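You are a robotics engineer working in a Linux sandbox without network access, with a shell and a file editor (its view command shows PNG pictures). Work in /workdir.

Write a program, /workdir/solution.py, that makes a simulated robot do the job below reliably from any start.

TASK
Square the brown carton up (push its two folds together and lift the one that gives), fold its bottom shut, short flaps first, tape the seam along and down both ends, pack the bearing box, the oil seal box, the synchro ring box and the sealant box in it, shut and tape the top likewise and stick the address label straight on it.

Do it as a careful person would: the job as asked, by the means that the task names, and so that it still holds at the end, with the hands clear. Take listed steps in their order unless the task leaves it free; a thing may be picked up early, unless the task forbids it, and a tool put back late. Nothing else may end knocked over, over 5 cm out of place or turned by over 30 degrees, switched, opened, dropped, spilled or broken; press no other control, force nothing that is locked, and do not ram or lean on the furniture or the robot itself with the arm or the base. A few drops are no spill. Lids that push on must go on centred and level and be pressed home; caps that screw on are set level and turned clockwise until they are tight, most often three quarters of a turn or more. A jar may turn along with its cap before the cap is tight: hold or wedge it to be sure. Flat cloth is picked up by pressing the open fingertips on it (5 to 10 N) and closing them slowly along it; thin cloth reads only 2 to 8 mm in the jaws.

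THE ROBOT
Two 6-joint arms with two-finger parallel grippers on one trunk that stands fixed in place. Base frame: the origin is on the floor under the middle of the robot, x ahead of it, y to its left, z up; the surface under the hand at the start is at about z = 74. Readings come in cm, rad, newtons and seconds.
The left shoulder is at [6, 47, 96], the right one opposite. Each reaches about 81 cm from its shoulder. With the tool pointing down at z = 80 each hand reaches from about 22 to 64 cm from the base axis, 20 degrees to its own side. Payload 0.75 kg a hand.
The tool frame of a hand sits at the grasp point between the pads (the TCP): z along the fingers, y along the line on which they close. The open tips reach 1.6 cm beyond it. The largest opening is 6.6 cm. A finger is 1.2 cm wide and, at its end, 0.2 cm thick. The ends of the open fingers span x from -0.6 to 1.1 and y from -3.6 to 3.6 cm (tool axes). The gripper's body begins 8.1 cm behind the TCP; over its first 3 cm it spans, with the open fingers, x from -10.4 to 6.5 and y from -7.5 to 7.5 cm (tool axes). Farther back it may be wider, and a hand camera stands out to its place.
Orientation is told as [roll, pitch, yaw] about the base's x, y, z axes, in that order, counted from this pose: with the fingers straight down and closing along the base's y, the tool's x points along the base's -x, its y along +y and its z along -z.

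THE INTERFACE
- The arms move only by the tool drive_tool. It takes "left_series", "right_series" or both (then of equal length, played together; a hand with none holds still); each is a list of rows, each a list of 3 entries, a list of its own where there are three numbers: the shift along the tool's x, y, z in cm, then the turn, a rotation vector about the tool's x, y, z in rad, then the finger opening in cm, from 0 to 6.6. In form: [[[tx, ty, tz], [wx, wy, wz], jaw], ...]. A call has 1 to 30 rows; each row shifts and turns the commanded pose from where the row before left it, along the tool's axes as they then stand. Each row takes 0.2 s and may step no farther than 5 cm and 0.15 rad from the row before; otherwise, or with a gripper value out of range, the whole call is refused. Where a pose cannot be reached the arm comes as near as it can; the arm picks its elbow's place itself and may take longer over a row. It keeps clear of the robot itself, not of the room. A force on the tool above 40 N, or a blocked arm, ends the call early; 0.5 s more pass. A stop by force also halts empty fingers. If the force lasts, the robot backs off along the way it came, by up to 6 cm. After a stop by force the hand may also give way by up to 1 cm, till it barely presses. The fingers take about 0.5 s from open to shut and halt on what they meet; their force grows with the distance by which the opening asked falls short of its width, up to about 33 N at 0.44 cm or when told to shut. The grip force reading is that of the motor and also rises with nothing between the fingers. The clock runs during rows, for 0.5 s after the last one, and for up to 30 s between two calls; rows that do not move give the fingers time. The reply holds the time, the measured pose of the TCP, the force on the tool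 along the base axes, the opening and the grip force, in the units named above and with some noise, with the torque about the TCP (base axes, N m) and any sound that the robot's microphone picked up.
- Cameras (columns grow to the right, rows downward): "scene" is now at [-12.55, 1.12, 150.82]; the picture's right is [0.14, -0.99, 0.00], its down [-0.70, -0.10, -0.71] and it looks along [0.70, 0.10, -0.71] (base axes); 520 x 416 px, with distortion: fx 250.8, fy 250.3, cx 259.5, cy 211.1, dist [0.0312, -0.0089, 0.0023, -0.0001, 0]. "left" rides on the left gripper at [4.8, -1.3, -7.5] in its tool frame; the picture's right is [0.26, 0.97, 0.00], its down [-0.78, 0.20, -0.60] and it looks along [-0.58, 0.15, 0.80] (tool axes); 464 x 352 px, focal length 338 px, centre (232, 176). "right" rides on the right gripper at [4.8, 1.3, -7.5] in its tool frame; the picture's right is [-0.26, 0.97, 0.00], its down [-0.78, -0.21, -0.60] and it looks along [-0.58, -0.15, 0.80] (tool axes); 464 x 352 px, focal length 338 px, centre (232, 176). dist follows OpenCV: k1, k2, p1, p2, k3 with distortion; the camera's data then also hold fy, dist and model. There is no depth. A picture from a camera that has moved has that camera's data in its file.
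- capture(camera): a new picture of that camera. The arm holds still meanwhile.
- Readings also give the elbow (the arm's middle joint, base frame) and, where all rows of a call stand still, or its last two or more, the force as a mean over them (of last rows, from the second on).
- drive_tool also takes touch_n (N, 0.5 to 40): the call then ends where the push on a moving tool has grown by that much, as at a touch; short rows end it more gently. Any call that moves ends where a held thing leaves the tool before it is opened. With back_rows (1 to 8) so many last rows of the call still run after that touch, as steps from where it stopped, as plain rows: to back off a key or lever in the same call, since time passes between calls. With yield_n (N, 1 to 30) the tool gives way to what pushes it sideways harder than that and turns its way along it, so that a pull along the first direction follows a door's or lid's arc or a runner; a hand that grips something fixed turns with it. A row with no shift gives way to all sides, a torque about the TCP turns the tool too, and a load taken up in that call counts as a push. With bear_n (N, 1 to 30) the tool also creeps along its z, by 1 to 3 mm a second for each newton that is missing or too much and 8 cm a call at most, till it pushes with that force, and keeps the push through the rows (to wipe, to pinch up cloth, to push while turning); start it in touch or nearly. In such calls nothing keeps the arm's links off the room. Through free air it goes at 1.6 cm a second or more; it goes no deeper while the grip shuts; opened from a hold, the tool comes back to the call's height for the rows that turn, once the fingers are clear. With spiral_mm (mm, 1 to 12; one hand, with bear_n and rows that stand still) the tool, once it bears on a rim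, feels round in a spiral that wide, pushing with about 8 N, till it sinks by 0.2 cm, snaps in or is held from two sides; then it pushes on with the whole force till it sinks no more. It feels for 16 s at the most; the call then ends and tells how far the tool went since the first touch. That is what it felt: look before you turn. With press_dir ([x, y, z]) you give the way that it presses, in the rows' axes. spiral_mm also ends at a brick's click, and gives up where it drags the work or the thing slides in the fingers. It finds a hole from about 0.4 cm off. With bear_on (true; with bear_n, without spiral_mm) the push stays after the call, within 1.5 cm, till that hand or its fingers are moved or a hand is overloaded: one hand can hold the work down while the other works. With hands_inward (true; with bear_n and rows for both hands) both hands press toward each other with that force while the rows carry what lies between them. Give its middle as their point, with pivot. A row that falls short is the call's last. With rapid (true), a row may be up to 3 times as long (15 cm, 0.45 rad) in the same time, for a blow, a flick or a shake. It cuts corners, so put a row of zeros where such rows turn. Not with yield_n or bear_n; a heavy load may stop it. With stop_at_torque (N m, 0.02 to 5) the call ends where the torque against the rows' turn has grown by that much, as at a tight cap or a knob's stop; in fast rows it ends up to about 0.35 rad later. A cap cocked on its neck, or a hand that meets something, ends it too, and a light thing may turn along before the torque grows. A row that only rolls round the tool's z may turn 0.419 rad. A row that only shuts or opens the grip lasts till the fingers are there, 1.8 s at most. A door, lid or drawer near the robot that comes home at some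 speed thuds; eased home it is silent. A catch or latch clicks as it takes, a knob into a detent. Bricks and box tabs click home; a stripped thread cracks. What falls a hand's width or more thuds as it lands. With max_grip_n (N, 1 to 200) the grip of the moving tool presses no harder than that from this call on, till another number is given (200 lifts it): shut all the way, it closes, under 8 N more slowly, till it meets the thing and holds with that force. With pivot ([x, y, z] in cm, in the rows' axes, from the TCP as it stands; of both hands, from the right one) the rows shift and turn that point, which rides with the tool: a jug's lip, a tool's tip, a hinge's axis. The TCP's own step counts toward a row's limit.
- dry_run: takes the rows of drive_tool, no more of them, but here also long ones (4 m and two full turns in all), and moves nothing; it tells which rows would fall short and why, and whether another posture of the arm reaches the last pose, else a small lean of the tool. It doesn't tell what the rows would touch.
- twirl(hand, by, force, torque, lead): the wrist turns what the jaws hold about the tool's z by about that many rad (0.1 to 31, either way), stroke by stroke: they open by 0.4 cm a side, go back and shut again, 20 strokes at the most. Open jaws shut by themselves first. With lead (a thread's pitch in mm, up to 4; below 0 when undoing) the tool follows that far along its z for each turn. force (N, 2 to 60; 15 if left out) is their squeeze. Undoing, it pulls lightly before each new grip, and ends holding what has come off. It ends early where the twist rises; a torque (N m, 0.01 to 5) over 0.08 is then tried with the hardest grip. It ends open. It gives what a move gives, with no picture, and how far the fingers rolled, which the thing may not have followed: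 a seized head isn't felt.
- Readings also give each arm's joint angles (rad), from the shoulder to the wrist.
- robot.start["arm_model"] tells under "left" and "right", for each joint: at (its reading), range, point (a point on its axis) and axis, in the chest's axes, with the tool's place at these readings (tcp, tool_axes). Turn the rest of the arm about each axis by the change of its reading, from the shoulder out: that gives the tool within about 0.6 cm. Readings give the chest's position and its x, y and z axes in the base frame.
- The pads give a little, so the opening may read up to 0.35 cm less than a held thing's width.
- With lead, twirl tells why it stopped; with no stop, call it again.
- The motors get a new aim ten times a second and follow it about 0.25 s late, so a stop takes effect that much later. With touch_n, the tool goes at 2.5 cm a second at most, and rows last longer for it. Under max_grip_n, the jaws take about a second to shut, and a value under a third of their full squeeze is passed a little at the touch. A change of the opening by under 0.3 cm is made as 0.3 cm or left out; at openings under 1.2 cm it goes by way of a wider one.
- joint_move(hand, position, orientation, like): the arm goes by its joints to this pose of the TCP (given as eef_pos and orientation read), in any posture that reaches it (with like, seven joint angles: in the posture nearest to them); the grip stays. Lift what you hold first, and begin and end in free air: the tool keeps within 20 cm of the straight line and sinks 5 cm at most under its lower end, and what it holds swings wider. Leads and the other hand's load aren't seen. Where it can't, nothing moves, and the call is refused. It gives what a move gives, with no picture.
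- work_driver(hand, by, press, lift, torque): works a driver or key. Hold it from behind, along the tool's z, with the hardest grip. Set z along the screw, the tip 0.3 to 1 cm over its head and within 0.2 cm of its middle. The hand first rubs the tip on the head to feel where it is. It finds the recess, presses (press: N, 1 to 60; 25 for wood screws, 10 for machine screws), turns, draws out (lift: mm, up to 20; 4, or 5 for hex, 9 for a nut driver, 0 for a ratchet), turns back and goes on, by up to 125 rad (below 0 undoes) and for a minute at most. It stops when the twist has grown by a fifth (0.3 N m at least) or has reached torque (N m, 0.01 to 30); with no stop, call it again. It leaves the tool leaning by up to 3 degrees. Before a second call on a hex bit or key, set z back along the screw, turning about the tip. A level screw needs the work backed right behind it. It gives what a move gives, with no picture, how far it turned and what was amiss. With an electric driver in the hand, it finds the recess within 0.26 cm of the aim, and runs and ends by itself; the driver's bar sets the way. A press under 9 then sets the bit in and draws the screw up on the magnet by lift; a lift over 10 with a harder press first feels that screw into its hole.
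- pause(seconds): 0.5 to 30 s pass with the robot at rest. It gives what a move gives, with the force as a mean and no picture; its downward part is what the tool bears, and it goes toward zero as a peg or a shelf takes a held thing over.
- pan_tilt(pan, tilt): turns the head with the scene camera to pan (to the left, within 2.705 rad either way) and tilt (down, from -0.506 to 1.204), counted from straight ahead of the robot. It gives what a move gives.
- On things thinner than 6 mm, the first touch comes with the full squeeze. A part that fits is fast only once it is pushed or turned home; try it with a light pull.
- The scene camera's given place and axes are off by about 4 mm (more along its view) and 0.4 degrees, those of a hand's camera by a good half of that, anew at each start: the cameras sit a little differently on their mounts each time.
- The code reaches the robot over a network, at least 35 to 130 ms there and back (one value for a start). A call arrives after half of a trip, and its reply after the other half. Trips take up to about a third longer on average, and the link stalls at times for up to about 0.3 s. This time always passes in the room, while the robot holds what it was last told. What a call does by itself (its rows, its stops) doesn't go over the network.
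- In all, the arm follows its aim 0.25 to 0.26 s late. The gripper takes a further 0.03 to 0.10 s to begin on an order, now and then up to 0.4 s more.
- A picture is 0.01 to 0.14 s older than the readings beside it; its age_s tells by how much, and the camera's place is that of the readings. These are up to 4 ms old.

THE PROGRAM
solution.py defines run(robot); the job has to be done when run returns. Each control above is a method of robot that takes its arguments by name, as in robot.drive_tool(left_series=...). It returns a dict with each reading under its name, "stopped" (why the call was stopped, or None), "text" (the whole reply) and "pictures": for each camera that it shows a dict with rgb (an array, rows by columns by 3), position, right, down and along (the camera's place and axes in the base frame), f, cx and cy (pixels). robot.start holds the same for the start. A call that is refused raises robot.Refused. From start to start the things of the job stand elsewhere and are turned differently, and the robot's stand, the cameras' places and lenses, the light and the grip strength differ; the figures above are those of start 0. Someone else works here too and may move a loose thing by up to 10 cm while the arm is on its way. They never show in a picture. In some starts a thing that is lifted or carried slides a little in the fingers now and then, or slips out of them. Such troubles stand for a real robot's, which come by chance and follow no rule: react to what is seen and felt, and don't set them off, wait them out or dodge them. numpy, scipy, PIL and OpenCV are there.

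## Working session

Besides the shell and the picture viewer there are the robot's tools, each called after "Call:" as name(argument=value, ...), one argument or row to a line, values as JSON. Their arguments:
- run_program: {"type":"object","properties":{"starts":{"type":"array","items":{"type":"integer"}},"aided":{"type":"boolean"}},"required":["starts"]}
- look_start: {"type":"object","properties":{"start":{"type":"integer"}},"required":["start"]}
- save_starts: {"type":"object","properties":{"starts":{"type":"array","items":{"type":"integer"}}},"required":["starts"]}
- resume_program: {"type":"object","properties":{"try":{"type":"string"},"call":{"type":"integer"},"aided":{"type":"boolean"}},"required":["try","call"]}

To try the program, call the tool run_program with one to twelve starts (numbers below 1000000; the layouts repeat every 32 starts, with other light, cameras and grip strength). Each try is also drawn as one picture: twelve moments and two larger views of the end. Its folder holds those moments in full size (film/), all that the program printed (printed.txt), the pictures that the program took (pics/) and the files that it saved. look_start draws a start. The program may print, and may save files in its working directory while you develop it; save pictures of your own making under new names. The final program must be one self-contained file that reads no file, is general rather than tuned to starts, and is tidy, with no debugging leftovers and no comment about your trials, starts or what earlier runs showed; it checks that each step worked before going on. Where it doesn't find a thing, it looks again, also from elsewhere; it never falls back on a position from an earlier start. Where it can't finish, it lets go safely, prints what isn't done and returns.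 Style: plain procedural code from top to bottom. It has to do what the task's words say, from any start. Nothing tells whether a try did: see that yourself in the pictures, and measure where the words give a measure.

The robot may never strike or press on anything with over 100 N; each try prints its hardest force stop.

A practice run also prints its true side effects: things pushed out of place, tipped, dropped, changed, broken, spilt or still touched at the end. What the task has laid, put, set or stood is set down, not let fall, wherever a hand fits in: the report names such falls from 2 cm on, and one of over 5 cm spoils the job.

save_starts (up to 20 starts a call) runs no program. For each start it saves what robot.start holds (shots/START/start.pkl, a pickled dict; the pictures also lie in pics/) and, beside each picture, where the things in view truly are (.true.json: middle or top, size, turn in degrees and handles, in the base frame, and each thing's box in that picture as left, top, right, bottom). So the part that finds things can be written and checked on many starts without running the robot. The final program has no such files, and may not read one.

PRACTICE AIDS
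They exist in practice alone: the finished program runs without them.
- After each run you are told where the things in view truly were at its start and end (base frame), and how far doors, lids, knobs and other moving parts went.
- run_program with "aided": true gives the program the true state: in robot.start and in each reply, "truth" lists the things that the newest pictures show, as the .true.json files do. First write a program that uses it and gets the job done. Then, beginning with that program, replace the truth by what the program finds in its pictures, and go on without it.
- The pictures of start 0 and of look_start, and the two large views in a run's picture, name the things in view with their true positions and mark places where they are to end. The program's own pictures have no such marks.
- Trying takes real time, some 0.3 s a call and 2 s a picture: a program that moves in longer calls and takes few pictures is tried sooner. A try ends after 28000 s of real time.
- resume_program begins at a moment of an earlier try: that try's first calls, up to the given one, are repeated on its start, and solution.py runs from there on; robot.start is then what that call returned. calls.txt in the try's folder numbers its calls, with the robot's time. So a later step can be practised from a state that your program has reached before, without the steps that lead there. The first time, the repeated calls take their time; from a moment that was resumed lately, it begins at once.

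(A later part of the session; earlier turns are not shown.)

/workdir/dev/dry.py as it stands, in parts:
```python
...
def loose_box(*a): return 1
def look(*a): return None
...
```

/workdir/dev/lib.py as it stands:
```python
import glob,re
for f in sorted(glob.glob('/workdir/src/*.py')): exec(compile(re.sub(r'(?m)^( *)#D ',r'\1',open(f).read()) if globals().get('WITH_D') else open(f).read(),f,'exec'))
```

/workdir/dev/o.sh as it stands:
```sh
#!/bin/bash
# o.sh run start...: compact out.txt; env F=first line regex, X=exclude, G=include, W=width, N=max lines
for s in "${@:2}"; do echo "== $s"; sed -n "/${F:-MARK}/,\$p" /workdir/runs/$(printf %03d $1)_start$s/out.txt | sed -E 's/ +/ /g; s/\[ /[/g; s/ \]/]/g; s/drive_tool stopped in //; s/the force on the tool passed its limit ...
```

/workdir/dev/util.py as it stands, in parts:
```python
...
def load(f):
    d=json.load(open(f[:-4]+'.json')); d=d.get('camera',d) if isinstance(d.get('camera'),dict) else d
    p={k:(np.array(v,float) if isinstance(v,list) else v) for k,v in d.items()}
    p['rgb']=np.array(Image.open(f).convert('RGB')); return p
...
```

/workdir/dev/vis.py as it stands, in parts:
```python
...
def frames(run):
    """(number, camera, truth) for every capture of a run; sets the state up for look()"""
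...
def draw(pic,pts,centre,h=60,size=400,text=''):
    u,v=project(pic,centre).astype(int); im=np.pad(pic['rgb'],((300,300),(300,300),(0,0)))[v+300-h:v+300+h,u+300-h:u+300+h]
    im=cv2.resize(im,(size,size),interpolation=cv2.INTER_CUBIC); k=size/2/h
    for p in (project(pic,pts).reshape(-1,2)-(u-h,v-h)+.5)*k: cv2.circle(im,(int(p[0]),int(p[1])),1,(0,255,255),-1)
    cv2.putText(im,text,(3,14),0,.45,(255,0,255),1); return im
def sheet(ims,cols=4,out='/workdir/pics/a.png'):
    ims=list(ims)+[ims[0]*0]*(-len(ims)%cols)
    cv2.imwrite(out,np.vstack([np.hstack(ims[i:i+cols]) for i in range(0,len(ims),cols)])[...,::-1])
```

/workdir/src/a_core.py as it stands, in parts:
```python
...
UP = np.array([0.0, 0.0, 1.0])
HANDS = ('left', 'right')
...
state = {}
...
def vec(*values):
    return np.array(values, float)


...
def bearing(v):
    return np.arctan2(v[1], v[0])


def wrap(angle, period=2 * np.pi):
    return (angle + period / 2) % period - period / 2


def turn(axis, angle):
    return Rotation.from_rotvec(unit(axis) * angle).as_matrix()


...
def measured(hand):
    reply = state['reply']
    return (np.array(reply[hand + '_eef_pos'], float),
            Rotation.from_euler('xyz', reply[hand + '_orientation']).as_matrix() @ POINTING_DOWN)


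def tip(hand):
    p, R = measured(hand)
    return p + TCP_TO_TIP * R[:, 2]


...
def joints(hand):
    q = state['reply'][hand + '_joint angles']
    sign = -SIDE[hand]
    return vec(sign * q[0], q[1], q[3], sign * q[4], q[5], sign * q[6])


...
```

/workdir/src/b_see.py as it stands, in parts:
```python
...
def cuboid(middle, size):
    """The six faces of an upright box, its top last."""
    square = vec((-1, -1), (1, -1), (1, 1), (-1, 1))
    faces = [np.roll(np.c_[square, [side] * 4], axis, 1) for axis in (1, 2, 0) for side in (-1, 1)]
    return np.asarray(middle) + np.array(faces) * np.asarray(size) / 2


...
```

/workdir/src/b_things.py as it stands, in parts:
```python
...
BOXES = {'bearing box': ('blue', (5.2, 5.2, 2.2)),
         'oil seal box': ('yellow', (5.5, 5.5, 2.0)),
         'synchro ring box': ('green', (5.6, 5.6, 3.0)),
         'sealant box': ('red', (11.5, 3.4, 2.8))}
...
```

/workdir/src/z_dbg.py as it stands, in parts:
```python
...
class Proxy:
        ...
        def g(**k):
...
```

```bash
cd /workdir; cat src/b_things.py
```

```text
# ---------------------------------------------------------------- seeing the other things

# Each box's colour and size. A box that has been found is given by the middle of its top, its yaw, and its size
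# as it lies; one that has slipped out of a hand, as state['fallen'] tells, may stand on its edge.
BOXES = {'bearing box': ('blue', (5.2, 5.2, 2.2)),
         'oil seal box': ('yellow', (5.5, 5.5, 2.0)),
         'synchro ring box': ('green', (5.6, 5.6, 3.0)),
         'sealant box': ('red', (11.5, 3.4, 2.8))}
BOARD = (20.0, 26.0, 0.9)
LABEL_LENGTH, LABEL_WIDTH, FEEDER = 11.4, 7.6, (11.8, 12.0, 7.5)
# The tape gun's frame has its origin in the roller, x from the handle toward the roller and z along the roller.
ROLLER_RADIUS, GUN_HALF_WIDTH = 1.2, 2.9
HANDLE = cuboid((-22.8, 3.3, 0), (13.4, 2.2, 3.1))
ROLL = vec(-10.7, 6.05, 0)


def find_box(picture, name, region, floor=TABLE + BOARD[2]):
    colour, (length, width, height) = BOXES[name]
    mask = coloured(picture, colour)
    with_print = mask | cv2.dilate(mask, np.ones((9, 9))) & (picture['hsv'][..., 1] < 0.18)
    others = np.max([coloured(picture, other_colour) for other_colour, _ in BOXES.values() if other_colour != colour], 0) > mask
    found = []
    for size in [(length, width, height)] + [(length, height, width)] * (name in state['fallen']):
        for spot in patches(picture, mask, floor + size[2] / 2, region, 3.6, 45):
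            spot = (patches(picture, with_print, spot[2], (*spot[:2], size[0] / 2 + 4), 3.6, 45) + [spot])[0]
            middle, yaw, share = fit_place(picture, rigid(cuboid(size[2] / 2 * UP, size)), level(spot) + floor * UP, 0.0, 0.3,
                                           np.pi / (4 if size[0] == size[1] else 2), 0.3)
            inside, around = (middle + outline(cuboid(size[2] / 2 * UP, np.add(size, margin)), picture['position'] - middle)[0]
                              @ turn(UP, yaw).T for margin in (-0.8, 4.0))
            wrong = share_in(picture, mask, around) + share_in(picture, others, inside)
            found.append((share + share_in(picture, with_print, inside) - 2 * wrong - 0.05 * size[2], middle + size[2] * UP, yaw, size))
    best = max(found, key=lambda entry: entry[0], default=(0,))
    #D if DBGV: print(name, [(round(f[0],2), f[1][:2].round(), f[3][2]) for f in found])
    return best[1:] if best[0] > 0.23 else None


def find_gun(picture, region):
    """The roller's middle and the axes of the gun as it lies on the table, or None."""
    def model(eye):
        return joined((outline(HANDLE - ROLL, eye), circle(2.65 * UP, 5.35), circle(2.65 * UP, 3.6),
                       circle(2.65 * UP - ROLL, ROLLER_RADIUS, 8)))

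    red, orange = coloured(picture, 'red'), coloured(picture, 'orange')
    for hub in patches(picture, red, TABLE + 5.5, region, 0, 40):
        if share_in(picture, orange, circle(hub, 4.5)[0]) > 0.5:
            middle, yaw, share = fit_place(picture, model, level(hub) + (TABLE + GUN_HALF_WIDTH) * UP, 0.0, 2.0, 0.9, 0.7)
            G = turn(UP, yaw)
            #D if DBGV: print('gun', share, share_in(picture, red, middle + (0.8 * HANDLE[-1] + 0.2 * HANDLE[-1].mean(0) - ROLL) @ G.T))
            if share > 0.25:
                return middle - G @ ROLL, G
    return None


def grip_on_gun(hold):
    """The hand's pose in the gun's frame. A hold is the TCP's distance from the roller, and how far the handle at
    the TCP and the roller lie beyond the TCP along the fingers."""
    swing = np.arcsin(np.clip((hold[2] - hold[1]) / hold[0], -0.9, 0.9))
    return vec(-hold[0], 3.3, hold[1]), (turn((0, 1, 0), swing) @ POINTING_DOWN).T


def held_gun(hold):
    """The roller's middle and the gun's axes for a hold, as the right hand stands."""
    (p, R), (grip, axes) = measured('right'), grip_on_gun(hold)
    G = R @ axes.T
    return p - G @ grip, G


def see_handle(hold):
    """The hold on the gun as the hand's camera sees it, or None."""
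    picture = look('right')
    p, R = measured('right')
    front = np.array([(x, 3.3 + y * side, z) for x in (-24.5, -16.1) for side in (-1, 1) for y, z in ((0.8, 1.55), (1.1, 1.2), (1.1, -1.2))])

    def corners(trial):
        grip, axes = grip_on_gun(trial)
        return p + trial[4] * R[:, 1] + (front - grip) @ (R @ turn(UP, trial[3]) @ axes.T).T

    red = cv2.morphologyEx(coloured(picture, 'red') & (picture['hsv'][..., 1] > 0.55), cv2.MORPH_OPEN, np.ones((9, 9)))
    rim = max((rim for rim in contours(red) if rim[:, 1].min() < 3), key=len, default=[])
    if len(rim) < 300:
        return None
    found, miss = fit_silhouette(picture, rim[rim.min(1) > 3][::4], corners, np.r_[hold, 0, 0], vec(1, 1, 3, 0.1, 0.2))
    #D print('   handle', found.round(2), 'miss %.1f' % miss)
    return found[:3] if miss < 3 else None


def see_held_gun(hold):
    """The hold on the gun as the scene camera sees it, edge on, and the share of its outline that is found."""
    picture = look()
    roller, G = held_gun(hold)
    edges = [outline(HANDLE, (picture['position'] - roller) @ G), line((0.8, -0.9, -2.4), (0.8, -0.9, 2.4), 8)]
    for side in (-2.4, 2.4):
        edges += [line((0, -1.2, side), (-6, 1, side), 8), line((-7, 2, side), (-13, 1, side), 8)]
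    points, pieces = joined(edges)

    def model(trial):
        roller, G = held_gun(trial)
        return roller + points @ G.T, pieces @ G.T

    return max((fit_edges(picture, model, hold + vec(0, 0, aside), vec(0.8, 0.8, 1.5), (2.5, 1.0)) for aside in (-2.5, 0, 2.5)),
               key=lambda fit: fit[1])


def see_box_closely(hand, name, top, yaw, size):
    """The middle of a box's top and its yaw as a hand's camera sees it from close by, or None."""
    picture = look(hand)
    body = cuboid(-size[2] / 2 * UP, size)[-2:].reshape(-1, 3)
    corners = lambda place, margin=0.0: place[:3] + (body + margin * level(np.sign(body))) @ turn(UP, place[3]).T
    filled = lambda pixels: cv2.fillConvexPoly(np.zeros(picture['clear'].shape, np.uint8), cv2.convexHull(pixels.astype(np.int32)), 1)
    place = np.r_[top, yaw]
    for _ in range(2):
        mask = coloured(picture, BOXES[name][0]) & filled(project(picture, corners(place, 2.5)))
        mask = cv2.morphologyEx(mask, cv2.MORPH_OPEN, np.ones((5, 5)))
        if mask.sum() < 3 * pixels_per_cm(picture, top) ** 2:
            return None
        hull = filled(cv2.findNonZero(mask))
        rim = contours(hull)[0][::4]
        rim = rim[(cv2.dilate(mask, np.ones((5, 5)))[rim[:, 1], rim[:, 0]] > 0) & (np.minimum(rim, mask.shape[::-1] - rim).min(1) > 3)]
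        place, miss = fit_silhouette(picture, rim, corners, np.r_[place[:2], top[2], yaw], vec(2, 2, 0.5, 0.3))
    #D print('   close miss %.1f fill %.2f' % (miss, hull.sum() / filled(project(picture, corners(place))).sum()))
    return (place[:3], place[3]) if miss < 4 and hull.sum() > 0.5 * filled(project(picture, corners(place))).sum() else None


def find_label(picture, z, region, yaw=0.0):
    """The middle of the label, lying level at a height, and the direction of its length; or None."""
    white, face = whitish(picture), cuboid((0, 0, 0), (LABEL_LENGTH, LABEL_WIDTH, 0))[-1:]
    found = []
    for spot in patches(picture, white, z, region, 1.2, 86):
        middle, angle, share = fit_place(picture, rigid(face, 0.7), spot, yaw, 2.0, 0.7, 0.5)
        inside, around = (middle + outline(face * scale, picture['position'])[0] @ turn(UP, angle).T for scale in (0.85, 1.3))
        found.append((share + share_in(picture, white, inside) - 2 * share_in(picture, white, around), middle, heading(angle)))
    best = max(found, key=lambda entry: entry[0], default=(0,))
    #D if DBGV: print('label', [(round(f[0],2), f[1][:2].round()) for f in found])
    return best[1:] if best[0] > 0.7 else None


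def see_held_label(hand, along):
    """The middle of the label, which droops from a hand, and the bearing of its length; or None."""
    picture = look()
    arch = np.array([(s * LABEL_LENGTH, side * LABEL_WIDTH / 2, -2.6 * s * s) for s in np.linspace(-0.5, 0.5, 4) for side in (-1, 1)])
    middle = tip(hand) + 4 * along - 1.2 * UP
    near = cv2.circle(np.zeros(picture['clear'].shape, np.uint8), tuple(int(a) for a in project(picture, middle)),
                      int(8.5 * pixels_per_cm(picture, middle)), 1, -1)
    white = cv2.morphologyEx(whitish(picture) & near, cv2.MORPH_CLOSE, np.ones((3, 3)))
    rim = max(contours(white), key=len, default=[])
    if len(rim) < 45:
        return None
    found, miss = fit_silhouette(picture, rim, lambda pose: pose[:3] + Rotation.from_euler('ZYX', pose[3:]).apply(arch),
                                 np.r_[middle, bearing(along), 0.35, 0], vec(6, 6, 0.7, 0.9, 0.2, 0.3))
    #D print('   held label', found[:3].round(1), np.degrees(found[3:]).round(0), 'miss %.1f' % miss)
    return (found[:3], found[3]) if miss < 2 else None


def see_gun(free_hands=HANDS):
    roller, G = state['gun'] = seek('the tape gun', lambda picture: find_gun(picture, (50, -48, 30)), free_hands)
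    state['obstacles']['gun'] = (roller + G @ vec(-7.4, 5.1, 0), G, (17.2, 12.6, 2 * GUN_HALF_WIDTH))
    state['obstacles']['handle'] = (roller + G @ HANDLE.mean((0, 1)), G, np.ptp(HANDLE, axis=(0, 1)))


def see_label():
    middle, along = state['label'] = seek('the label', lambda picture: find_label(picture, TABLE + FEEDER[2], (63, 6, 28)))
    state['obstacles']['feeder'] = (middle + 2.6 * along - FEEDER[2] / 2 * UP, turn(UP, bearing(along)), FEEDER)


def loose_box(picture, name):
    """A box on the board or on the table, or None."""
    found = find_box(picture, name, (44, 6, 38))
    if found and 'board' in state['obstacles'] and plan_distance(found[0], 'board') > 1:
        found = find_box(picture, name, (*found[0][:2], 10), TABLE)
    inside = found and np.abs((found[0] - state['carton']['place']) @ turn(UP, state['carton']['yaw']))[:2] < (12, 8.5)
    return None if found is None or inside.all() else found


def see_box(name):
    return seek('the ' + name, lambda picture: loose_box(picture, name))


def see_board():
    """Find the board, and the boxes as long as they lie on it."""
    picture = look()
    if state['packed']:
        middle = state['obstacles']['board'][0]
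    else:
        for name in BOXES:
            top, yaw, size = loose_box(picture, name) or see_box(name)
            state['obstacles'][name] = (top - size[2] / 2 * UP, turn(UP, yaw), size)
        middle = np.mean([state['obstacles'][name][0] for name in BOXES], 0)
    model = rigid(cuboid(BOARD[2] / 2 * UP, BOARD)[-1:])
    middle, yaw, share = fit_place(picture, model, level(middle) + TABLE * UP, 0.0, 3.0, np.pi / 2)
    state['obstacles']['board'] = (middle + 2 * UP, turn(UP, yaw), BOARD[:2] + (4.0,))
    #D print('board', middle, np.degrees(yaw).round(), 'share %.2f' % share, true_of('order board'))


def survey():
    """Take the arms out of view and find the carton, the gun and the label."""
    for hand in HANDS:
        park(hand)
    turn_head(HEAD_PAN)
    calibrate()
    state['carton'] = dict.fromkeys(FLAP_NAMES + ('lower',), 0.0)
    state['carton'].update(walls=2.0, attitude=LYING, place=vec(43, -22, TABLE), yaw=-1.5)
    note_carton(seek('the carton', lambda picture: find_carton(picture, {}, 20.0, 0.75)))
    see_gun()
    see_label()
    #D print('gun', state['obstacles']['gun'][0], 'label', state['label'][0])
```

```bash
cd /workdir; F="MARK 8" W=230 dev/o.sh 95 90 | head -70; F="MARK 10" W=230 dev/o.sh 95 72 | head -50
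```

```text
== 90
MARK 8 packing the bearing box call 370 t 493 cpu 33
bearing box [30.33 3.33 77.1] (5.2, 5.2, 2.2) right ease 0.06
 close miss 0.3 fill 1.00
pick bearing box right top [30.33 3.33 77.1] close (array([0.36, 0.19, 0.29]), -6.0) true ([30.3, 3.3, 76.0], -86.0, 0)
gap 5.15 ([30.4, 3.3, 76.0], -86.0, 0)
#387 SAW [37.9 -30.1] yaw 10 0.37 | c [38.2 -30.4 79.3] yaw 9 th 90 fB90 fT-29 rB90
#390 SAW [37.9 -30.2] yaw 9 0.42 | c [38.2 -30.4 79.3] yaw 9 th 90 bB90 bT-12 fB90 fT-29
down ([32.5, -31.2, 76.3], 16.0, 2)
in carton bearing box 66.5 ([31.8, -31.3, 94.2], 15.0, 3)
MARK 9 packing the oil seal box call 398 t 525 cpu 35
oil seal box [31.21 12.86 76.9] (5.5, 5.5, 2.0) right ease -0.35
relay [32 -8 76] 0.05 0.15
#402 ['heard: thud']
pick oil seal box left top [31.21 12.86 76.9] close None true ([35.3, 6.1, 75.9], -92.0, 0)
Once more, as the oil seal box has been moved
oil seal box [37.5 5.65 76.9] (5.5, 5.5, 2.0) right ease 0.02
relay [32 -8 76] 0.05 0.15
 close miss 0.5 fill 0.97
pick oil seal box left top [37.5 5.65 76.9] close (array([-2.56, 0.25, 0.07]), 14.0) true ([35.3, 6.1, 75.9], -92.0, 0)
gap 5.29 ([35.1, 6.1, 75.9], -92.0, 0)
down ([32.1, -7.9, 75.1], -46.0, 1)
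oil seal box [32.25 -7.8 76] (5.5, 5.5, 2.0) right ease 0.25
 close miss 0.3 fill 1.00
pick oil seal box right top [32.25 -7.8 76] close (array([-0.66, -0.22, 0.29]), -7.0) true ([32.1, -7.9, 75.0], -46.0, 0)
gap 5.29 ([31.8, -7.5, 75.0], -46.0, 0)
#448 SAW [27.2 -42.3] yaw 26 0.17 | c [31.8 -48.4 79.3] yaw 20 th 90 fT-28 rB90
#450 SAW [27.6 -42.3] yaw 23 0.21 | c [31.8 -48.4 79.3] yaw 20 th 90 fT-28 rB90
#452 SAW [28 -41.4] yaw 6 0.18 | c [31.8 -48.4 79.3] yaw 20 th 90 fT-28 lB90 rB90
#454 SAW [29.3 -41.8] yaw 37 0.18 | c [31.8 -48.4 79.3] yaw 20 th 90 fT-28 rB90
Stopped, as the carton is nowhere to be seen 
== 72
MARK 10 packing the synchro ring box call 488 t 638 cpu 42
synchro ring box [58.36 17.52 77.9] (5.6, 5.6, 3.0) right ease -0.35
relay [32 -2.5 77] 0.05 0.15
 close miss 0.3 fill 1.00
pick synchro ring box left top [58.36 17.52 77.9] close (array([-1.27, -0.45, -0.52]), 0.0) true ([56.8, 17.4, 76.4], -91.0, 0)
gap 0.0 ([60.0, 16.6, 76.4], -91.0, 0)
Once more, as the synchro ring box is not well in the hand
synchro ring box [61.52 17 77.9] (5.6, 5.6, 3.0) right ease -0.35
relay [32 -2.5 77] 0.04 -0.3
 close miss 0.6 fill 0.29
pick synchro ring box left top [61.52 17 77.9] close None true ([59.4, 17.0, 76.4], -93.0, 0)
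Once more, as the synchro ring box has been moved
synchro ring box [61.52 17.05 77.9] (5.6, 5.6, 3.0) right ease -0.35
relay [32 -2.5 77] 0.04 -0.3
 close miss 0.7 fill 0.34
pick synchro ring box left top [61.52 17.05 77.9] close None true ([59.4, 17.0, 76.4], -93.0, 0)
Once more, as the synchro ring box has been moved
synchro ring box [61.52 17 77.9] (5.6, 5.6, 3.0) right ease -0.35
relay [32 -2.5 77] 0.04 -0.3
 close miss 0.5 fill 0.31
pick synchro ring box left top [61.52 17 77.9] close None true ([59.4, 17.0, 76.4], -93.0, 0)
Stopped, as the synchro ring box has been moved 
```

```bash
cd /workdir; cat /tmp/t18.py; python3 /tmp/t18.py 095_start90 384 404 r "bearing box"; tail -12 runs/095_start90/printed.txt | cut -c1-400
```

```text
exec(open('/workdir/dev/vis.py').read())
D=pickle.load(open('/workdir/runs/%s/log.pkl'%sys.argv[1],'rb')); h={'l':'left','r':'right'}[sys.argv[4]]
for c in D['calls']:
    if int(sys.argv[2])<=c[0]<=int(sys.argv[3]) and 'left_eef_pos' in c[4]:
        o=c[4]; state['reply']=o; DBG['truth']={t['name'].replace('brown carton ',''):t for t in o.get('truth',[])}
        print(c[0],c[1][:5],tip(h).round(1),'lag',(measured(h)[0]-c[2][h][0]).round(1),'F',np.round(o[h+'_contact_force']).astype(int),'q',joints(h).round(2),gap(h),true_of(sys.argv[5]) if len(sys.argv)>5 else '',(o['stopped'] or '')[:18])
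384 drive [30.6  2.4 75.7] lag [-0.2 -0.2 -0.4] F [1 2 3] q [1.09 0.84 1.22 0.06 0.96 2.66] 6.55 ([30.3, 3.3, 76.0], -86.0, 0) 
385 drive [30.6  2.4 75.7] lag [-0.2 -0.2 -0.4] F [-3 -6  6] q [1.09 0.85 1.22 0.07 0.96 2.66] 5.15 ([30.4, 3.3, 76.0], -86.0, 0) 
386 drive [30.4  1.5 80.3] lag [-0.5 -0.9 -2.7] F [ 1  2 -6] q [1.09 0.78 1.19 0.06 1.12 2.67] 5.15 ([30.2, 2.5, 80.6], -86.0, 3) 
388 joint [ 33.2 -30.7 108.9] lag [  2.6 -33.   25.9] F [8 6 2] q [ 0.51 -0.04  1.47  0.04  1.84  0.35] 5.15 ([32.6, -30.9, 109.4], 15.0, 3) 
389 joint [ 32.7 -30.9  95.7] lag [ -0.1   0.  -14.1] F [1 0 3] q [ 0.51 -0.02  1.9   0.04  1.39  0.33] 5.15 ([32.1, -31.2, 96.2], 16.0, 3) 
391 drive [ 32.8 -30.9  94.7] lag [-0.1  0.1 -0. ] F [1 0 3] q [ 0.51 -0.01  1.92  0.04  1.35  0.34] 5.15 ([32.2, -31.1, 95.2], 15.0, 3) 
392 drive [ 32.9 -31.1  78.4] lag [-0.1 -0.  -0.1] F [2 1 2] q [0.51 0.3  2.15 0.06 0.8  0.32] 5.15 ([32.2, -31.2, 78.9], 15.0, 2) 
393 drive [ 32.9 -31.   76.6] lag [-0.1 -0.1 -0.1] F [1 0 2] q [0.51 0.35 2.15 0.06 0.75 0.31] 5.15 ([32.3, -31.2, 77.0], 15.0, 2) 
394 drive [ 33.  -31.1  76. ] lag [-0.  -0.2  0.1] F [-1 -2 11] q [0.5  0.37 2.15 0.07 0.73 0.29] 5.15 ([32.3, -31.2, 76.4], 16.0, 2) 
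395 drive [ 33.3 -31.   75.8] lag [ 0.3 -0.2  0.7] F [-7 -7 26] q [0.5  0.37 2.15 0.07 0.72 0.27] 5.15 ([32.5, -31.2, 76.3], 16.0, 2) 
396 drive [ 33.4 -31.2  75.6] lag [ 0.4 -0.4  0.4] F [-1 -5 24] q [0.5  0.38 2.15 0.06 0.71 0.28] 6.61 ([32.6, -31.3, 75.8], 16.0, 0) 
397 drive [ 32.2 -31.1  93.9] lag [-0.4 -0.2 -1.3] F [ 1 -1 -7] q [0.52 0.   1.93 0.04 1.36 0.36] 6.61 ([31.8, -31.3, 94.1], 15.0, 3) 
401 joint [ 30.7 -49.9 106.2] lag [ -2.9 -19.2  10.8] F [5 0 4] q [-0.2  -0.7   2.19  0.1   1.18 -0.21] 6.61 ([25.5, -50.8, 100.2], 0.0, 19) 
402 joint [ 30.7 -49.9 106.2] lag [-0.   0.1 -0.4] F [ 4 -1  3] q [-0.2  -0.7   2.19  0.1   1.18 -0.21] 6.61 ([24.2, -51.9, 75.9], 21.0, 0) 
403 drive [ 30.7 -49.9 106.2] lag [-0.1  0.1 -0.4] F [3 0 3] q [-0.2  -0.7   2.19  0.1   1.18 -0.21] 6.61 ([24.2, -51.9, 75.9], 21.0, 0) 
404 drive [ 30.7 -49.9 106.2] lag [-0.1  0.1 -0.4] F [3 0 3] q [-0.2  -0.7   2.19  0.1   1.18 -0.21] 6.61 ([24.2, -51.9, 75.9], 21.0, 0) 
Stopped, as the carton is nowhere to be seen. Not done: packing the oil seal box, packing the synchro ring box, packing the sealant box, shutting and taping its top, putting the label on, pressing the
```

```bash
cd /workdir; cat > /tmp/t24.py <<'E'
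exec(open('/workdir/dev/vis.py').read())
import re
for s in sys.argv[2:]:
    D=pickle.load(open('/workdir/runs/%s_start%s/log.pkl'%(sys.argv[1],s),'rb'))
    C=[c for c in D['calls'] if 'left_eef_pos' in c[4]]
    m=D['marks']; lo=[v for k,v in m.items() if k.startswith('8 ')]; hi=[v for k,v in m.items() if k.startswith('12 ')]
    if not lo: continue
    hi=hi[0] if hi else 9999
    out=[]
    for i,c in enumerate(C):
        if not lo[0]<c[0]<hi: continue
        for h in HANDS:
            if c[5]['jaw'][h]>3 and C[i-1][5]['jaw'][h]==0 and C[i-1][4][h+'_finger_gap']>2:
                state['reply']=c[4]; t=tip(h)
                T={t_['name']:t_ for t_ in c[4].get('truth',[])}
                nm=min((n for n in BOXES if n in T),key=lambda n:np.linalg.norm(vec(*T[n]['centre'])-t))
                zs=[[x['centre'][2] for x in C[j][4]['truth'] if x['name']==nm] for j in (i-3,i-2,i-1,i+1)]
                zs=[z[0] if z else np.nan for z in zs]
                out.append('%s%s dz %s F %s'%(h[0],nm[:3],' '.join('%.1f'%(z-zs[-1]) for z in zs[:3]),' '.join('%d'%C[j][4][h+'_contact_force'][2] for j in (i-3,i-2,i-1,i))))
    print(s,' | '.join(out))
E
python3 /tmp/t24.py 095 67 68 70 72 74 75 78 79 88 90
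```

```text
67 lbea dz 0.7 0.2 0.0 F 2 6 10 2 | rbea dz 0.9 0.0 -0.1 F 1 5 19 0 | loil dz 1.2 0.4 0.2 F 2 1 6 3 | roil dz 1.1 0.2 0.1 F 3 8 11 0 | lsyn dz 1.0 0.2 0.0 F 2 3 9 3 | rsyn dz 1.0 0.3 0.2 F 2 4 11 0 | lsea dz 0.9 0.4 0.0 F 2 6 9 5 | rsea dz 1.4 0.7 0.1 F 3 8 8 1
68 lbea dz 1.1 0.2 0.0 F 2 2 11 2 | rbea dz 0.7 0.2 0.1 F 2 7 20 8 | loil dz 1.0 0.3 0.0 F 2 3 7 3 | roil dz 1.5 0.5 0.2 F 3 2 9 3 | lsyn dz 1.3 0.3 0.2 F 2 0 5 1 | rsyn dz 1.2 0.2 0.1 F 3 2 10 5 | lsea dz 1.2 0.2 0.1 F 2 1 8 2 | rsea dz 1.0 0.1 0.0 F 3 7 17 2
70 lbea dz 1.5 0.0 0.0 F 2 2 6 3 | rbea dz 1.0 0.3 0.0 F 2 10 16 0 | loil dz 1.3 0.1 0.0 F 2 5 7 6 | roil dz 1.8 0.9 0.4 F 2 3 10 1 | lsyn dz 1.3 0.3 0.3 F 1 5 9 1 | rsyn dz 0.8 0.2 0.0 F 2 8 18 3 | rsea dz 1.5 0.6 0.2 F 2 2 3 3
72 lbea dz 0.8 0.2 0.0 F 2 6 9 0 | rbea dz 1.2 0.1 0.1 F 2 4 14 0 | loil dz 1.0 0.1 0.0 F 2 3 7 3 | roil dz 1.6 0.6 0.3 F 2 3 7 0
74 lbea dz 0.9 0.3 0.2 F 2 1 8 1 | rbea dz 1.3 0.3 0.2 F 1 2 15 1 | loil dz 1.2 0.2 0.2 F 2 3 8 0 | roil dz 1.7 0.8 0.4 F 2 3 7 9 | lsyn dz 1.3 0.5 0.2 F 1 2 5 0 | rsyn dz 1.4 0.5 0.4 F 1 1 9 9 | lsea dz 1.1 0.4 0.1 F 3 1 9 0 | rsea dz 1.5 0.8 0.1 F 2 8 8 0
75 lbea dz 1.4 0.6 0.2 F 1 1 5 3 | rbea dz 1.4 0.3 0.1 F 3 3 8 0 | loil dz 1.7 0.8 0.2 F 3 2 4 3 | roil dz 1.5 0.7 0.3 F 2 1 4 -1 | lsyn dz 1.3 0.4 0.2 F 1 1 7 3 | rsyn dz 0.2 0.1 0.0 F 4 17 29 0 | lsea dz 1.3 0.3 0.1 F 1 5 7 2 | rsea dz 1.8 0.8 0.5 F 2 2 9 0
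78 lbea dz 1.1 0.1 0.1 F 2 3 9 2 | rbea dz 1.4 0.4 0.4 F 1 5 17 -1 | loil dz 1.2 0.1 0.0 F 2 2 3 3 | roil dz 1.9 0.9 0.7 F 2 3 7 1 | lsyn dz 0.9 0.1 0.1 F 0 5 8 3 | rsyn dz 1.3 0.5 0.3 F 1 2 10 2 | lsea dz 1.0 0.1 0.1 F 2 5 4 3 | rsea dz 1.4 0.6 0.1 F 2 7 8 0
79 lbea dz 1.3 0.5 0.2 F 1 1 1 1 | rbea dz 1.1 0.2 0.1 F 2 5 16 13 | loil dz 1.3 0.6 0.3 F 2 2 6 2 | roil dz 1.3 0.5 0.2 F 3 4 13 0 | lsyn dz 1.4 0.2 0.2 F 1 1 5 2 | rsyn dz 0.9 0.3 0.0 F 1 8 14 14 | lsea dz 1.3 0.5 0.4 F 1 4 5 3 | rsea dz 0.8 0.2 0.0 F 3 7 15 0
88 lbea dz 1.5 0.9 0.1 F 1 1 5 0 | lbea dz 1.3 0.5 0.2 F 2 2 8 0 | rbea dz 1.3 0.3 0.1 F 1 2 4 2 | loil dz 1.2 0.3 0.1 F 1 3 10 0 | roil dz 1.3 0.4 0.3 F 3 3 13 6 | lsyn dz 1.2 0.3 0.2 F 2 1 6 0 | rsyn dz 1.1 0.3 0.2 F 1 1 8 8 | lsea dz 1.3 0.5 0.1 F 2 1 6 1 | rsea dz 1.2 0.2 0.1 F 2 2 12 3
90 rbea dz -17.1 -17.7 -17.8 F 1 10 26 23 | loil dz 1.8 0.4 0.1 F 2 3 8 1 | roil dz 5.6 5.7 5.7 F -4 -4 2 2
```

```bash
cd /workdir; for s in 74 75; do F="MARK 10" W=200 dev/o.sh 95 $s | sed '/MARK 11/,$d'; done; python3 /tmp/t18.py 095_start72 489 504 l "synchro ring box"
```

```text
== 74
MARK 10 packing the synchro ring box call 451 t 602 cpu 41
synchro ring box [49.03 22.64 77.9] (5.6, 5.6, 3.0) right ease -0.35
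relay [32 -3 77] 0.07 0
 close miss 0.5 fill 1.00
pick synchro ring box left top [49.03 22.64 77.9] close (array([0.09, 0.71, -0.46]), -1.0) true ([48.9, 22.6, 76.4], -48.0, 0)
#465 STOP row 1 (left hand):  40 N 
gap 0.6 ([49.3, 21.8, 76.4], -48.0, 0)
Once more, as the synchro ring box is not well in the hand
synchro ring box [49.41 21.53 77.9] (5.6, 5.6, 3.0) right ease -0.35
relay [32 -3 77] 0.07 0
 close miss 1.3 fill 1.05
pick synchro ring box left top [49.41 21.53 77.9] close (array([0.55, 0.48, -1]), -4.0) true ([49.2, 21.5, 76.4], -48.0, 0)
gap 5.54 ([49.4, 21.3, 76.4], -49.0, 0)
down ([32.3, -3.9, 75.7], 46.0, 4)
synchro ring box [32.44 -3.95 77] (5.6, 5.6, 3.0) right ease 0.23
 close miss 0.3 fill 1.01
pick synchro ring box right top [32.44 -3.95 77] close (array([-0.63, -0.19, 0.66]), -3.0) true ([32.2, -3.9, 75.5], 46.0, 0)
gap 5.54 ([32.0, -4.3, 75.5], 47.0, 0)
#511 SAW [39 -22.7] yaw 3 0.41 | c [39.2 -22.6 79.3] yaw 3 th 90 bB90 bT-16 fB90 fT-27
#515 SAW [39.1 -22.7] yaw 2 0.46 | c [39.2 -22.6 79.3] yaw 3 th 90 bB90 bT-16 fB90 fT-27 rB90
down ([46.1, -22.3, 76.6], 96.0, 6)
in carton synchro ring box 8.5 ([46.0, -22.4, 76.2], 95.0, 0)
== 75
MARK 10 packing the synchro ring box call 446 t 606 cpu 38
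synchro ring box [34.64 30.42 77.9] (5.6, 5.6, 3.0) right ease -0.35
relay [32 -2.5 77] 0.07 0
 close miss 0.4 fill 1.00
pick synchro ring box left top [34.64 30.42 77.9] close (array([0.13, -0.2 , -0.11]), -5.0) true ([34.5, 30.4, 76.4], 84.0, 0)
gap 5.55 ([35.1, 30.4, 76.4], 85.0, 0)
down ([31.7, -2.4, 75.7], 139.0, 3)
synchro ring box [31.77 -2.33 77] (5.6, 5.6, 3.0) right ease 0.25
 close miss 0.3 fill 1.01
pick synchro ring box right top [31.77 -2.33 77] close (array([0.39, 0.12, 0.19]), -0.0) true ([31.7, -2.4, 75.5], 139.0, 0)
gap 0.0 ([34.0, 0.6, 75.5], 139.0, 0)
Once more, as the synchro ring box is not well in the hand
synchro ring box [33.94 0.44 77] (5.6, 5.6, 3.0) right ease 0.23
 close miss 0.3 fill 1.00
pick synchro ring box right top [33.94 0.44 77] close (array([0.38, 0.13, 0.22]), -1.0) true ([33.8, 0.4, 75.5], 139.0, 0)
gap 0.0 ([36.3, 3.6, 75.5], 139.0, 0)
Once more, as the synchro ring box is not well in the hand
synchro ring box [36.21 3.43 77] (5.6, 5.6, 3.0) right ease 0.10
 close miss 0.3 fill 1.01
pick synchro ring box right top [36.21 3.43 77] close (array([-0.14, -0.32, 0.16]), -0.0) true ([36.1, 3.4, 75.5], 139.0, 0)
gap 5.55 ([36.1, 3.4, 75.5], 139.0, 0)
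#524 SAW [39.3 -21.8] yaw -1 0.37 | c [39.6 -22 79.3] yaw -2 th 90 bB90 fB90 fT-25 rB90
#528 SAW [39.3 -21.8] yaw -2 0.47 | c [39.6 -22 79.3] yaw -2 th 90 bB90 bT-16 fB90 fT-25 rB90
down ([46.1, -21.9, 76.2], -3.0, 0)
in carton synchro ring box 6.0 ([46.1, -22.0, 76.2], -1.0, 0)
491 joint [ 30.7  50.  106.2] lag [-0.  -0.  -0.4] F [1 0 0] q [ 0.2  -0.7   2.19 -0.1   1.18  0.22] 6.58 ([56.8, 17.4, 76.4], -91.0, 0) 
492 joint [57.9 17.7 83. ] lag [ 28.  -32.1 -23.4] F [-16   8   1] q [-0.47  1.01  0.64 -0.13  1.44 -2.03] 6.58 ([56.8, 17.4, 76.4], -91.0, 0) 
493 drive [58.1 17.6 80.8] lag [-0.2  0.1 -0.4] F [ 2 -1  3] q [-0.47  1.03  0.68 -0.13  1.38 -2.03] 6.58 ([56.8, 17.4, 76.4], -91.0, 0) 
494 drive [58.  17.7 80.2] lag [-0.5  0.2 -0.8] F [-11   6   2] q [-0.47  1.04  0.68 -0.13  1.37 -2.02] 6.58 ([56.8, 17.4, 76.4], -91.0, 0) 
496 drive [56.9 17.5 77.9] lag [-0.6  0.6 -2.5] F [ 19 -10  -4] q [-0.48  1.02  0.79 -0.14  1.28 -2.03] 6.58 ([56.8, 17.4, 76.4], -91.0, 0) 
497 drive [57.1 17.  79. ] lag [-0.5  0.5 -2.4] F [18 -9 -3] q [-0.48  1.    0.8  -0.14  1.27 -2.03] 6.58 ([56.8, 17.4, 76.4], -91.0, 0) 
498 drive [57.  17.1 78.7] lag [-0.6  0.5 -2.6] F [ 19 -10  -4] q [-0.48  1.    0.82 -0.14  1.26 -2.03] 6.58 ([56.8, 17.4, 76.4], -91.0, 0) 
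499 drive [57.  17.1 78.7] lag [-0.6  0.5 -2.5] F [ 7 -3 -4] q [-0.48  1.    0.82 -0.14  1.26 -2.03] 6.58 ([56.8, 17.4, 76.4], -91.0, 0) 
500 drive [57.4 16.9 78.7] lag [-0.3  0.3 -1.2] F [ 5 -3  1] q [-0.48  1.    0.82 -0.14  1.24 -2.03] 6.58 ([56.8, 17.4, 76.4], -91.0, 0) 
501 drive [57.5 16.8 77.9] lag [-0.   0.1  0.7] F [-15   8  18] q [-0.48  1.    0.84 -0.14  1.2  -2.01] 6.6 ([56.8, 17.3, 76.4], -91.0, 0) 
502 drive [57.4 16.2 77.8] lag [-0.2 -0.5  0.6] F [-12   6  14] q [-0.49  1.01  0.82 -0.15  1.2  -2.02] 0.0 ([60.0, 16.6, 76.4], -91.0, 0) 
503 drive [56.9 16.8 84.2] lag [-0.4  0.6 -3.6] F [ 3 -1 -5] q [-0.49  0.97  0.68 -0.13  1.44 -2.05] 0.0 ([59.4, 17.0, 76.4], -93.0, 0) 
504 drive [56.9 16.9 84.3] lag [-0.4  0.6 -3.5] F [ 3 -1 -6] q [-0.49  0.97  0.68 -0.13  1.44 -2.06] 0.0 ([59.4, 17.0, 76.4], -93.0, 0) 
```

```bash
cd /workdir; cat > /tmp/t25.py <<'E'
exec(open('/workdir/dev/vis.py').read())
for s in sys.argv[2:]:
    D=pickle.load(open('/workdir/runs/%s_start%s/log.pkl'%(sys.argv[1],s),'rb'))
    C=[c for c in D['calls']]
    m=D['marks']; lo=[v for k,v in m.items() if k.startswith('8 ')]; hi=[v for k,v in m.items() if k.startswith('12 ')]
    if not lo: continue
    hi=hi[0] if hi else 9999
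    for i,c in enumerate(C):
        if not lo[0]<c[0]<hi or 'left_eef_pos' not in c[4]: continue
        for h in HANDS:
            if c[5]['jaw'][h]==0 and C[i-1][5]['jaw'][h]>3:
                state['reply']=C[i-1][4]; t=tip(h); p,R=measured(h)
                T={t_['name']:t_ for t_ in C[i-1][4].get('truth',[])}; T2={t_['name']:t_ for t_ in c[4].get('truth',[])}
                nm=min((n for n in BOXES if n in T),key=lambda n:np.linalg.norm(vec(*T[n]['centre'])-t))
                if nm=='sealant box' or nm not in T2: continue
                y=R[:,1]; g=C[i-1][5]['goal'][h]
                errs=[]
                for j in range(i-4,i):
                    if 'left_eef_pos' in C[j][4]:
                        state['reply']=C[j][4]; errs.append((tip(h)-(g[0]+1.6*g[1][:,2]))@y)
                state['reply']=C[i-1][4]
                yawerr=np.degrees(wrap(bearing(y)-np.radians(T[nm]['yaw']),np.pi/2))
                print(s,h[0],nm[:3],'at',t[:2].round(),'box-goal %.2f'%((vec(*T[nm]['centre'])-g[0]-1.6*g[1][:,2])@y),'track',np.round(errs,1),'moved %.2f'%((vec(*T2[nm]['centre'])-vec(*T[nm]['centre']))@y),'dz %.1f'%(p[2]-g[0][2]),'yaw %.0f'%yawerr,'gap',c[4][h+'_finger_gap'],'q6 %.1f'%joints(h)[5])
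E
python3 /tmp/t25.py 095 67 68 70 72 74 75 78 79 88 90 | sed 's/  */ /g'
```

```text
67 l bea at [52. 23.] box-goal -0.05 track [-0. 0.3 0.1 -0.2] moved -0.22 dz 0.2 yaw 2 gap 5.15 q6 -1.7
67 r bea at [33. -2.] box-goal 0.20 track [-0. -0.1 -0. 0.1] moved -0.14 dz 0.3 yaw -1 gap 5.12 q6 0.2
67 l oil at [48. 15.] box-goal -0.14 track [-0.1 -0.1 -0. 0.3] moved 0.27 dz -0.2 yaw 2 gap 5.31 q6 -1.8
67 r oil at [31. -2.] box-goal 0.21 track [-0. -0.1 -0.1 -0.2] moved -0.35 dz 0.4 yaw 0 gap 5.28 q6 -1.2
67 l syn at [39. 28.] box-goal -0.09 track [ 0. -0.1 -0. -0.1] moved 0.00 dz 0.1 yaw 2 gap 5.54 q6 -1.6
67 r syn at [32. -2.] box-goal 0.20 track [-0. -0.1 -0. -0. ] moved -0.14 dz -0.1 yaw -0 gap 5.54 q6 0.3
68 l bea at [52. 18.] box-goal -0.38 track [ 0. 0.1 0.1 -0.1] moved 0.31 dz 0.2 yaw 1 gap 5.15 q6 -2.6
68 r bea at [30. 5.] box-goal -1.01 track [0.2 0.1 0. 0. ] moved 0.27 dz 0.1 yaw -3 gap 5.15 q6 -2.5
68 l oil at [43. 15.] box-goal -0.47 track [ 0.2 0.1 -0.1 -0.2] moved 0.19 dz 0.1 yaw 1 gap 5.3 q6 -2.6
68 r oil at [32. -3.] box-goal -0.34 track [-0.1 -0. 0.3 0. ] moved 0.28 dz 0.0 yaw -3 gap 5.3 q6 -1.1
68 l syn at [46. 31.] box-goal 0.15 track [ 0. -0. 0. 0.3] moved 0.00 dz -0.2 yaw 2 gap 5.54 q6 -0.7
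68 r syn at [31. -2.] box-goal -0.47 track [-0. -0. -0. -0.1] moved 0.28 dz 0.0 yaw -4 gap 5.54 q6 -1.1
70 l bea at [52. 7.] box-goal 0.17 track [ 0. -0.1 -0. 0. ] moved 0.32 dz 0.1 yaw -2 gap 5.14 q6 -0.4
70 r bea at [ 34. -13.] box-goal -0.32 track [-0. -0. 0. 0.] moved 0.00 dz 0.1 yaw 2 gap 5.12 q6 0.0
70 l oil at [49. -2.] box-goal 0.55 track [0.1 0.1 0.2 0. ] moved 0.31 dz 0.0 yaw -4 gap 5.29 q6 -0.6
70 r oil at [32. -7.] box-goal -0.07 track [-0. -0.3 -0. 0.2] moved 0.21 dz -0.1 yaw 2 gap 5.29 q6 -0.7
70 l syn at [39. 12.] box-goal -0.02 track [-0.1 -0. 0.1 0.2] moved 0.45 dz -0.2 yaw -2 gap 5.53 q6 -0.3
70 r syn at [33. -6.] box-goal -0.48 track [0.1 0.2 0.1 0.1] moved 0.14 dz 0.3 yaw 1 gap 5.53 q6 0.1
72 l bea at [43. 17.] box-goal 0.30 track [0.2 0.2 0.1 0. ] moved -0.59 dz 0.1 yaw 2 gap 5.13 q6 -2.4
72 r bea at [32. -1.] box-goal -0.18 track [ 0.1 0.1 0. -0.2] moved 0.00 dz 0.1 yaw -2 gap 5.13 q6 -1.1
72 l oil at [43. 26.] box-goal 0.31 track [ 0.1 0.1 0.1 -0.2] moved -0.60 dz 0.2 yaw 3 gap 5.28 q6 -2.0
72 r oil at [32. -2.] box-goal 0.02 track [-0.1 -0.1 0. -0. ] moved 0.00 dz 0.0 yaw -1 gap 5.28 q6 0.3
72 l syn at [57. 17.] box-goal 0.27 track [-0. -0. -0.4 -0.4] moved -3.19 dz 2.2 yaw 2 gap 0.0 q6 -2.0
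74 l bea at [40. 13.] box-goal 0.32 track [-0. -0. 0.1 -0.2] moved -0.56 dz 0.2 yaw -1 gap 5.15 q6 -1.6
74 r bea at [31. -3.] box-goal -0.43 track [ 0.1 -0.1 -0.2 0. ] moved 0.28 dz 0.0 yaw -2 gap 5.12 q6 -1.2
74 l oil at [33. 20.] box-goal 0.18 track [ 0.1 -0.1 -0.1 -0.1] moved -0.50 dz 0.0 yaw -1 gap 5.28 q6 -1.5
74 r oil at [31. -4.] box-goal -0.41 track [0. 0.1 0.1 0. ] moved 0.28 dz -0.1 yaw -3 gap 5.28 q6 -1.2
74 l syn at [50. 23.] box-goal 0.56 track [ 0.1 -0.1 -0.3 -0.4] moved 0.30 dz 2.1 yaw -2 gap 0.57 q6 -2.8
74 l syn at [50. 22.] box-goal 0.02 track [-0. -0.1 -0.2 0. ] moved -0.22 dz -0.2 yaw -2 gap 5.54 q6 -1.2
74 r syn at [31. -3.] box-goal -0.37 track [-0.1 -0.1 0.2 0.1] moved 0.35 dz -0.1 yaw -3 gap 5.54 q6 -1.1
75 l bea at [48. 30.] box-goal -0.17 track [-0.1 -0. -0.1 -0. ] moved 0.30 dz -0.1 yaw -4 gap 5.13 q6 -0.3
75 r bea at [31. -1.] box-goal 0.44 track [-0.2 -0.1 -0.2 0.1] moved -0.22 dz -0.0 yaw 1 gap 5.13 q6 -1.3
75 l oil at [48. 20.] box-goal 0.25 track [-0. 0. 0. 0.5] moved -0.02 dz -0.4 yaw -4 gap 5.28 q6 -1.9
75 r oil at [32. -3.] box-goal 0.46 track [-0. -0. -0. -0.] moved -0.37 dz -0.1 yaw 2 gap 5.28 q6 0.2
75 l syn at [35. 30.] box-goal 0.29 track [ 0.1 0.2 0.2 -0.3] moved -0.59 dz 0.1 yaw -4 gap 5.55 q6 -1.9
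75 r syn at [31. -1.] box-goal 0.36 track [-0.2 -0.2 -0.5 -0.5] moved -3.70 dz 2.4 yaw 2 gap 0.0 q6 -1.3
75 r syn at [34. 2.] box-goal 0.10 track [-0.1 -0.2 -0.4 -0.7] moved -3.70 dz 2.4 yaw 2 gap 0.0 q6 -1.3
75 r syn at [37. 3.] box-goal 0.26 track [-0. 0.1 0.4 0.4] moved 0.00 dz 1.0 yaw 1 gap 5.55 q6 1.6
78 l bea at [33. 14.] box-goal 0.11 track [-0. -0. 0. 0.] moved -0.30 dz 0.2 yaw 3 gap 5.12 q6 -2.6
78 r bea at [31. -0.] box-goal 0.19 track [-0.2 -0.1 -0. -0.1] moved 0.00 dz 0.1 yaw 1 gap 5.12 q6 -1.1
78 l oil at [33. 23.] box-goal 0.27 track [-0.1 -0.3 -0. 0. ] moved -0.40 dz -0.1 yaw 4 gap 5.28 q6 -2.3
78 r oil at [32. -2.] box-goal 0.20 track [-0. -0.3 -0.1 0.3] moved 0.28 dz -0.2 yaw 0 gap 5.28 q6 -1.2
78 l syn at [47. 15.] box-goal 0.20 track [-0.2 -0. 0.2 -0.1] moved -0.40 dz 0.2 yaw 3 gap 5.54 q6 -2.3
78 r syn at [31. -1.] box-goal 0.19 track [-0.2 -0.1 0.1 -0.1] moved -0.07 dz 0.0 yaw 1 gap 5.54 q6 -1.1
79 l bea at [34. 18.] box-goal 0.36 track [-0.1 -0.2 0.1 0.1] moved -0.30 dz -0.1 yaw -5 gap 5.15 q6 -2.4
79 r bea at [33. -1.] box-goal -0.36 track [0. 0. 0. 0.1] moved 0.14 dz 0.1 yaw -1 gap 5.15 q6 0.2
79 l oil at [34. 27.] box-goal 0.30 track [ 0.1 0.2 -0.1 -0.1] moved -0.38 dz 0.0 yaw -5 gap 5.3 q6 -2.0
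79 r oil at [32. -2.] box-goal -0.28 track [ 0. 0. -0.1 -0. ] moved -0.08 dz -0.1 yaw -1 gap 5.26 q6 0.2
79 l syn at [41. 18.] box-goal 0.41 track [-0.4 -0.1 -0. 0.1] moved -0.10 dz 0.1 yaw -5 gap 5.54 q6 -2.2
79 r syn at [33. -2.] box-goal -0.32 track [0.1 0.1 0. 0. ] moved 0.07 dz -0.1 yaw -1 gap 5.54 q6 0.2
88 l bea at [40. 15.] box-goal 0.01 track [0. 0. 0.1 0.1] moved 0.18 dz -0.3 yaw 1 gap 5.14 q6 -2.1
88 l bea at [31. -7.] box-goal -0.42 track [ 0.2 0. -0.5 0.1] moved 0.21 dz 0.0 yaw -0 gap 5.15 q6 -1.6
88 r bea at [30. -2.] box-goal 0.37 track [ 0. 0. -0. 0.1] moved -0.07 dz -0.0 yaw 4 gap 5.14 q6 -1.2
88 l oil at [31. 18.] box-goal -0.04 track [-0. 0. -0. -0.1] moved 0.00 dz 0.1 yaw 1 gap 5.3 q6 -2.1
88 r oil at [31. -4.] box-goal -0.40 track [-0.1 -0. -0. -0. ] moved -0.07 dz 0.1 yaw 3 gap 5.28 q6 0.2
88 l syn at [44. 28.] box-goal -0.12 track [-0. -0.2 0. 0.2] moved 0.19 dz -0.0 yaw 1 gap 5.54 q6 -1.7
88 r syn at [32. -4.] box-goal -0.37 track [-0.1 0.1 0.1 -0.1] moved -0.07 dz -0.1 yaw 3 gap 5.54 q6 0.2
90 r bea at [31. 2.] box-goal -0.38 track [-0. -0. 0. -0.1] moved 0.10 dz 0.1 yaw -6 gap 5.15 q6 2.7
90 l oil at [35. 6.] box-goal -0.36 track [ 0.1 -0. -0.3 -0.2] moved 0.20 dz 0.2 yaw 1 gap 5.29 q6 -2.4
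90 r oil at [32. -8.] box-goal -0.22 track [-0.2 -0. 0. 0. ] moved 0.50 dz 0.0 yaw -6 gap 5.29 q6 0.3
```

```bash
cd /workdir; sed -n 1,40p dev/vis.py; ls runs/095_start72/pics | tail -14 | tr '\n' ' '
```

```text
WITH_D=globals().get("WITH_D");exec(open("/workdir/dev/lib.py").read())
import json,time,sys
sys.path.insert(0,'/workdir/dev'); from layouts import things, flatpose
class Still:
    def __init__(s,pics): s.pics=pics
    def capture(s,camera): return {'pictures':s.pics}
    def pan_tilt(s,**k): return state['reply']
def shot(s):
    d=pickle.load(open('/workdir/shots/%d/start.pkl'%s,'rb')); r=Still(d['pictures']); r.start=d; begin(r); return things(s)
LOGS={}
def frames(run):
    """(number, camera, truth) for every capture of a run; sets the state up for look()"""
    d=glob.glob('/workdir/runs/%s'%(run if run.endswith('/') else run+'*'))[0]; D=pickle.load(open(d+'/log.pkl','rb')); reply=None
    files=sorted((f for f in glob.glob(d+'/pics/*.png') if '/000_' not in f),key=lambda f:int(f.split('/')[-1].split('_')[0])); caps=[c for c in D['calls'] if c[1]=='capture']
    k=0
    for n,name,aim,args,out,*_ in D["calls"]:
        if 'left_eef_pos' in out: reply=out
        if name=='capture':
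            f=files[k]; k+=1; assert args['camera'] in f,(f,n)
            if reply is None: continue
            pic=json.load(open(f[:-3]+'json')); pic={a:np.array(b) if isinstance(b,list) else b for a,b in pic.items()}; pic['rgb']=cv2.imread(f)[...,::-1].copy()
            r=Still({args['camera']:pic}); r.start=reply; begin(r)
            if n in D['log']: state.update({a:b for a,b in D['log'][n].items() if a not in('reply',)})
            yield n,args['camera'],{t['name'].replace('brown carton ',''):t for t in out.get('truth',[])}
def draw(pic,pts,centre,h=60,size=400,text=''):
    u,v=project(pic,centre).astype(int); im=np.pad(pic['rgb'],((300,300),(300,300),(0,0)))[v+300-h:v+300+h,u+300-h:u+300+h]
    im=cv2.resize(im,(size,size),interpolation=cv2.INTER_CUBIC); k=size/2/h
    for p in (project(pic,pts).reshape(-1,2)-(u-h,v-h)+.5)*k: cv2.circle(im,(int(p[0]),int(p[1])),1,(0,255,255),-1)
    cv2.putText(im,text,(3,14),0,.45,(255,0,255),1); return im
def sheet(ims,cols=4,out='/workdir/pics/a.png'):
    ims=list(ims)+[ims[0]*0]*(-len(ims)%cols)
    cv2.imwrite(out,np.vstack([np.hstack(ims[i:i+cols]) for i in range(0,len(ims),cols)])[...,::-1])
545_left.json 545_left.png 550_scene.json 550_scene.png 551_scene.json 551_scene.png 556_left.json 556_left.png 561_scene.json 561_scene.png 562_scene.json 562_scene.png 567_left.json 567_left.png 
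```

```bash
cd /workdir; cat > /tmp/t26.py <<'E'
exec(open('/workdir/dev/vis.py').read())
ims=[]
for run,lo,hi,name in (('095_start72',504,520,'synchro ring box'),('095_start90',403,420,'oil seal box')):
  k=0
  for n,cam,T in frames(run):
    if lo<=n<=hi and name in T:
        pic=look(cam); c=vec(*T[name]['centre'])
        if cam=='scene':
            f=loose_box(pic,name); print(n,f and f[0],c)
            if f is not None and k<1: k+=1; ims.append(draw(pic,f[0]+cuboid(-f[2][2]/2*UP,f[2]).reshape(-1,3)@turn(UP,f[1]).T,c,25,300,str(n)))
        elif k<2:
            k+=1; ims.append(cv2.resize(pic['rgb'],(300,300)))
sheet(ims,4)
E
python3 /tmp/t26.py
```

```text
506 [61.47 17.01 77.9 ] [59.4 17.  76.4]
507 [61.52 17.   77.9 ] [59.4 17.  76.4]
518 [61.47 17.01 77.9 ] [59.4 17.  76.4]
519 [61.52 17.05 77.9 ] [59.4 17.  76.4]
410 [39.03  5.44 76.9 ] [35.3  6.1 75.9]
411 [37.5   5.65 76.9 ] [35.3  6.1 75.9]
```

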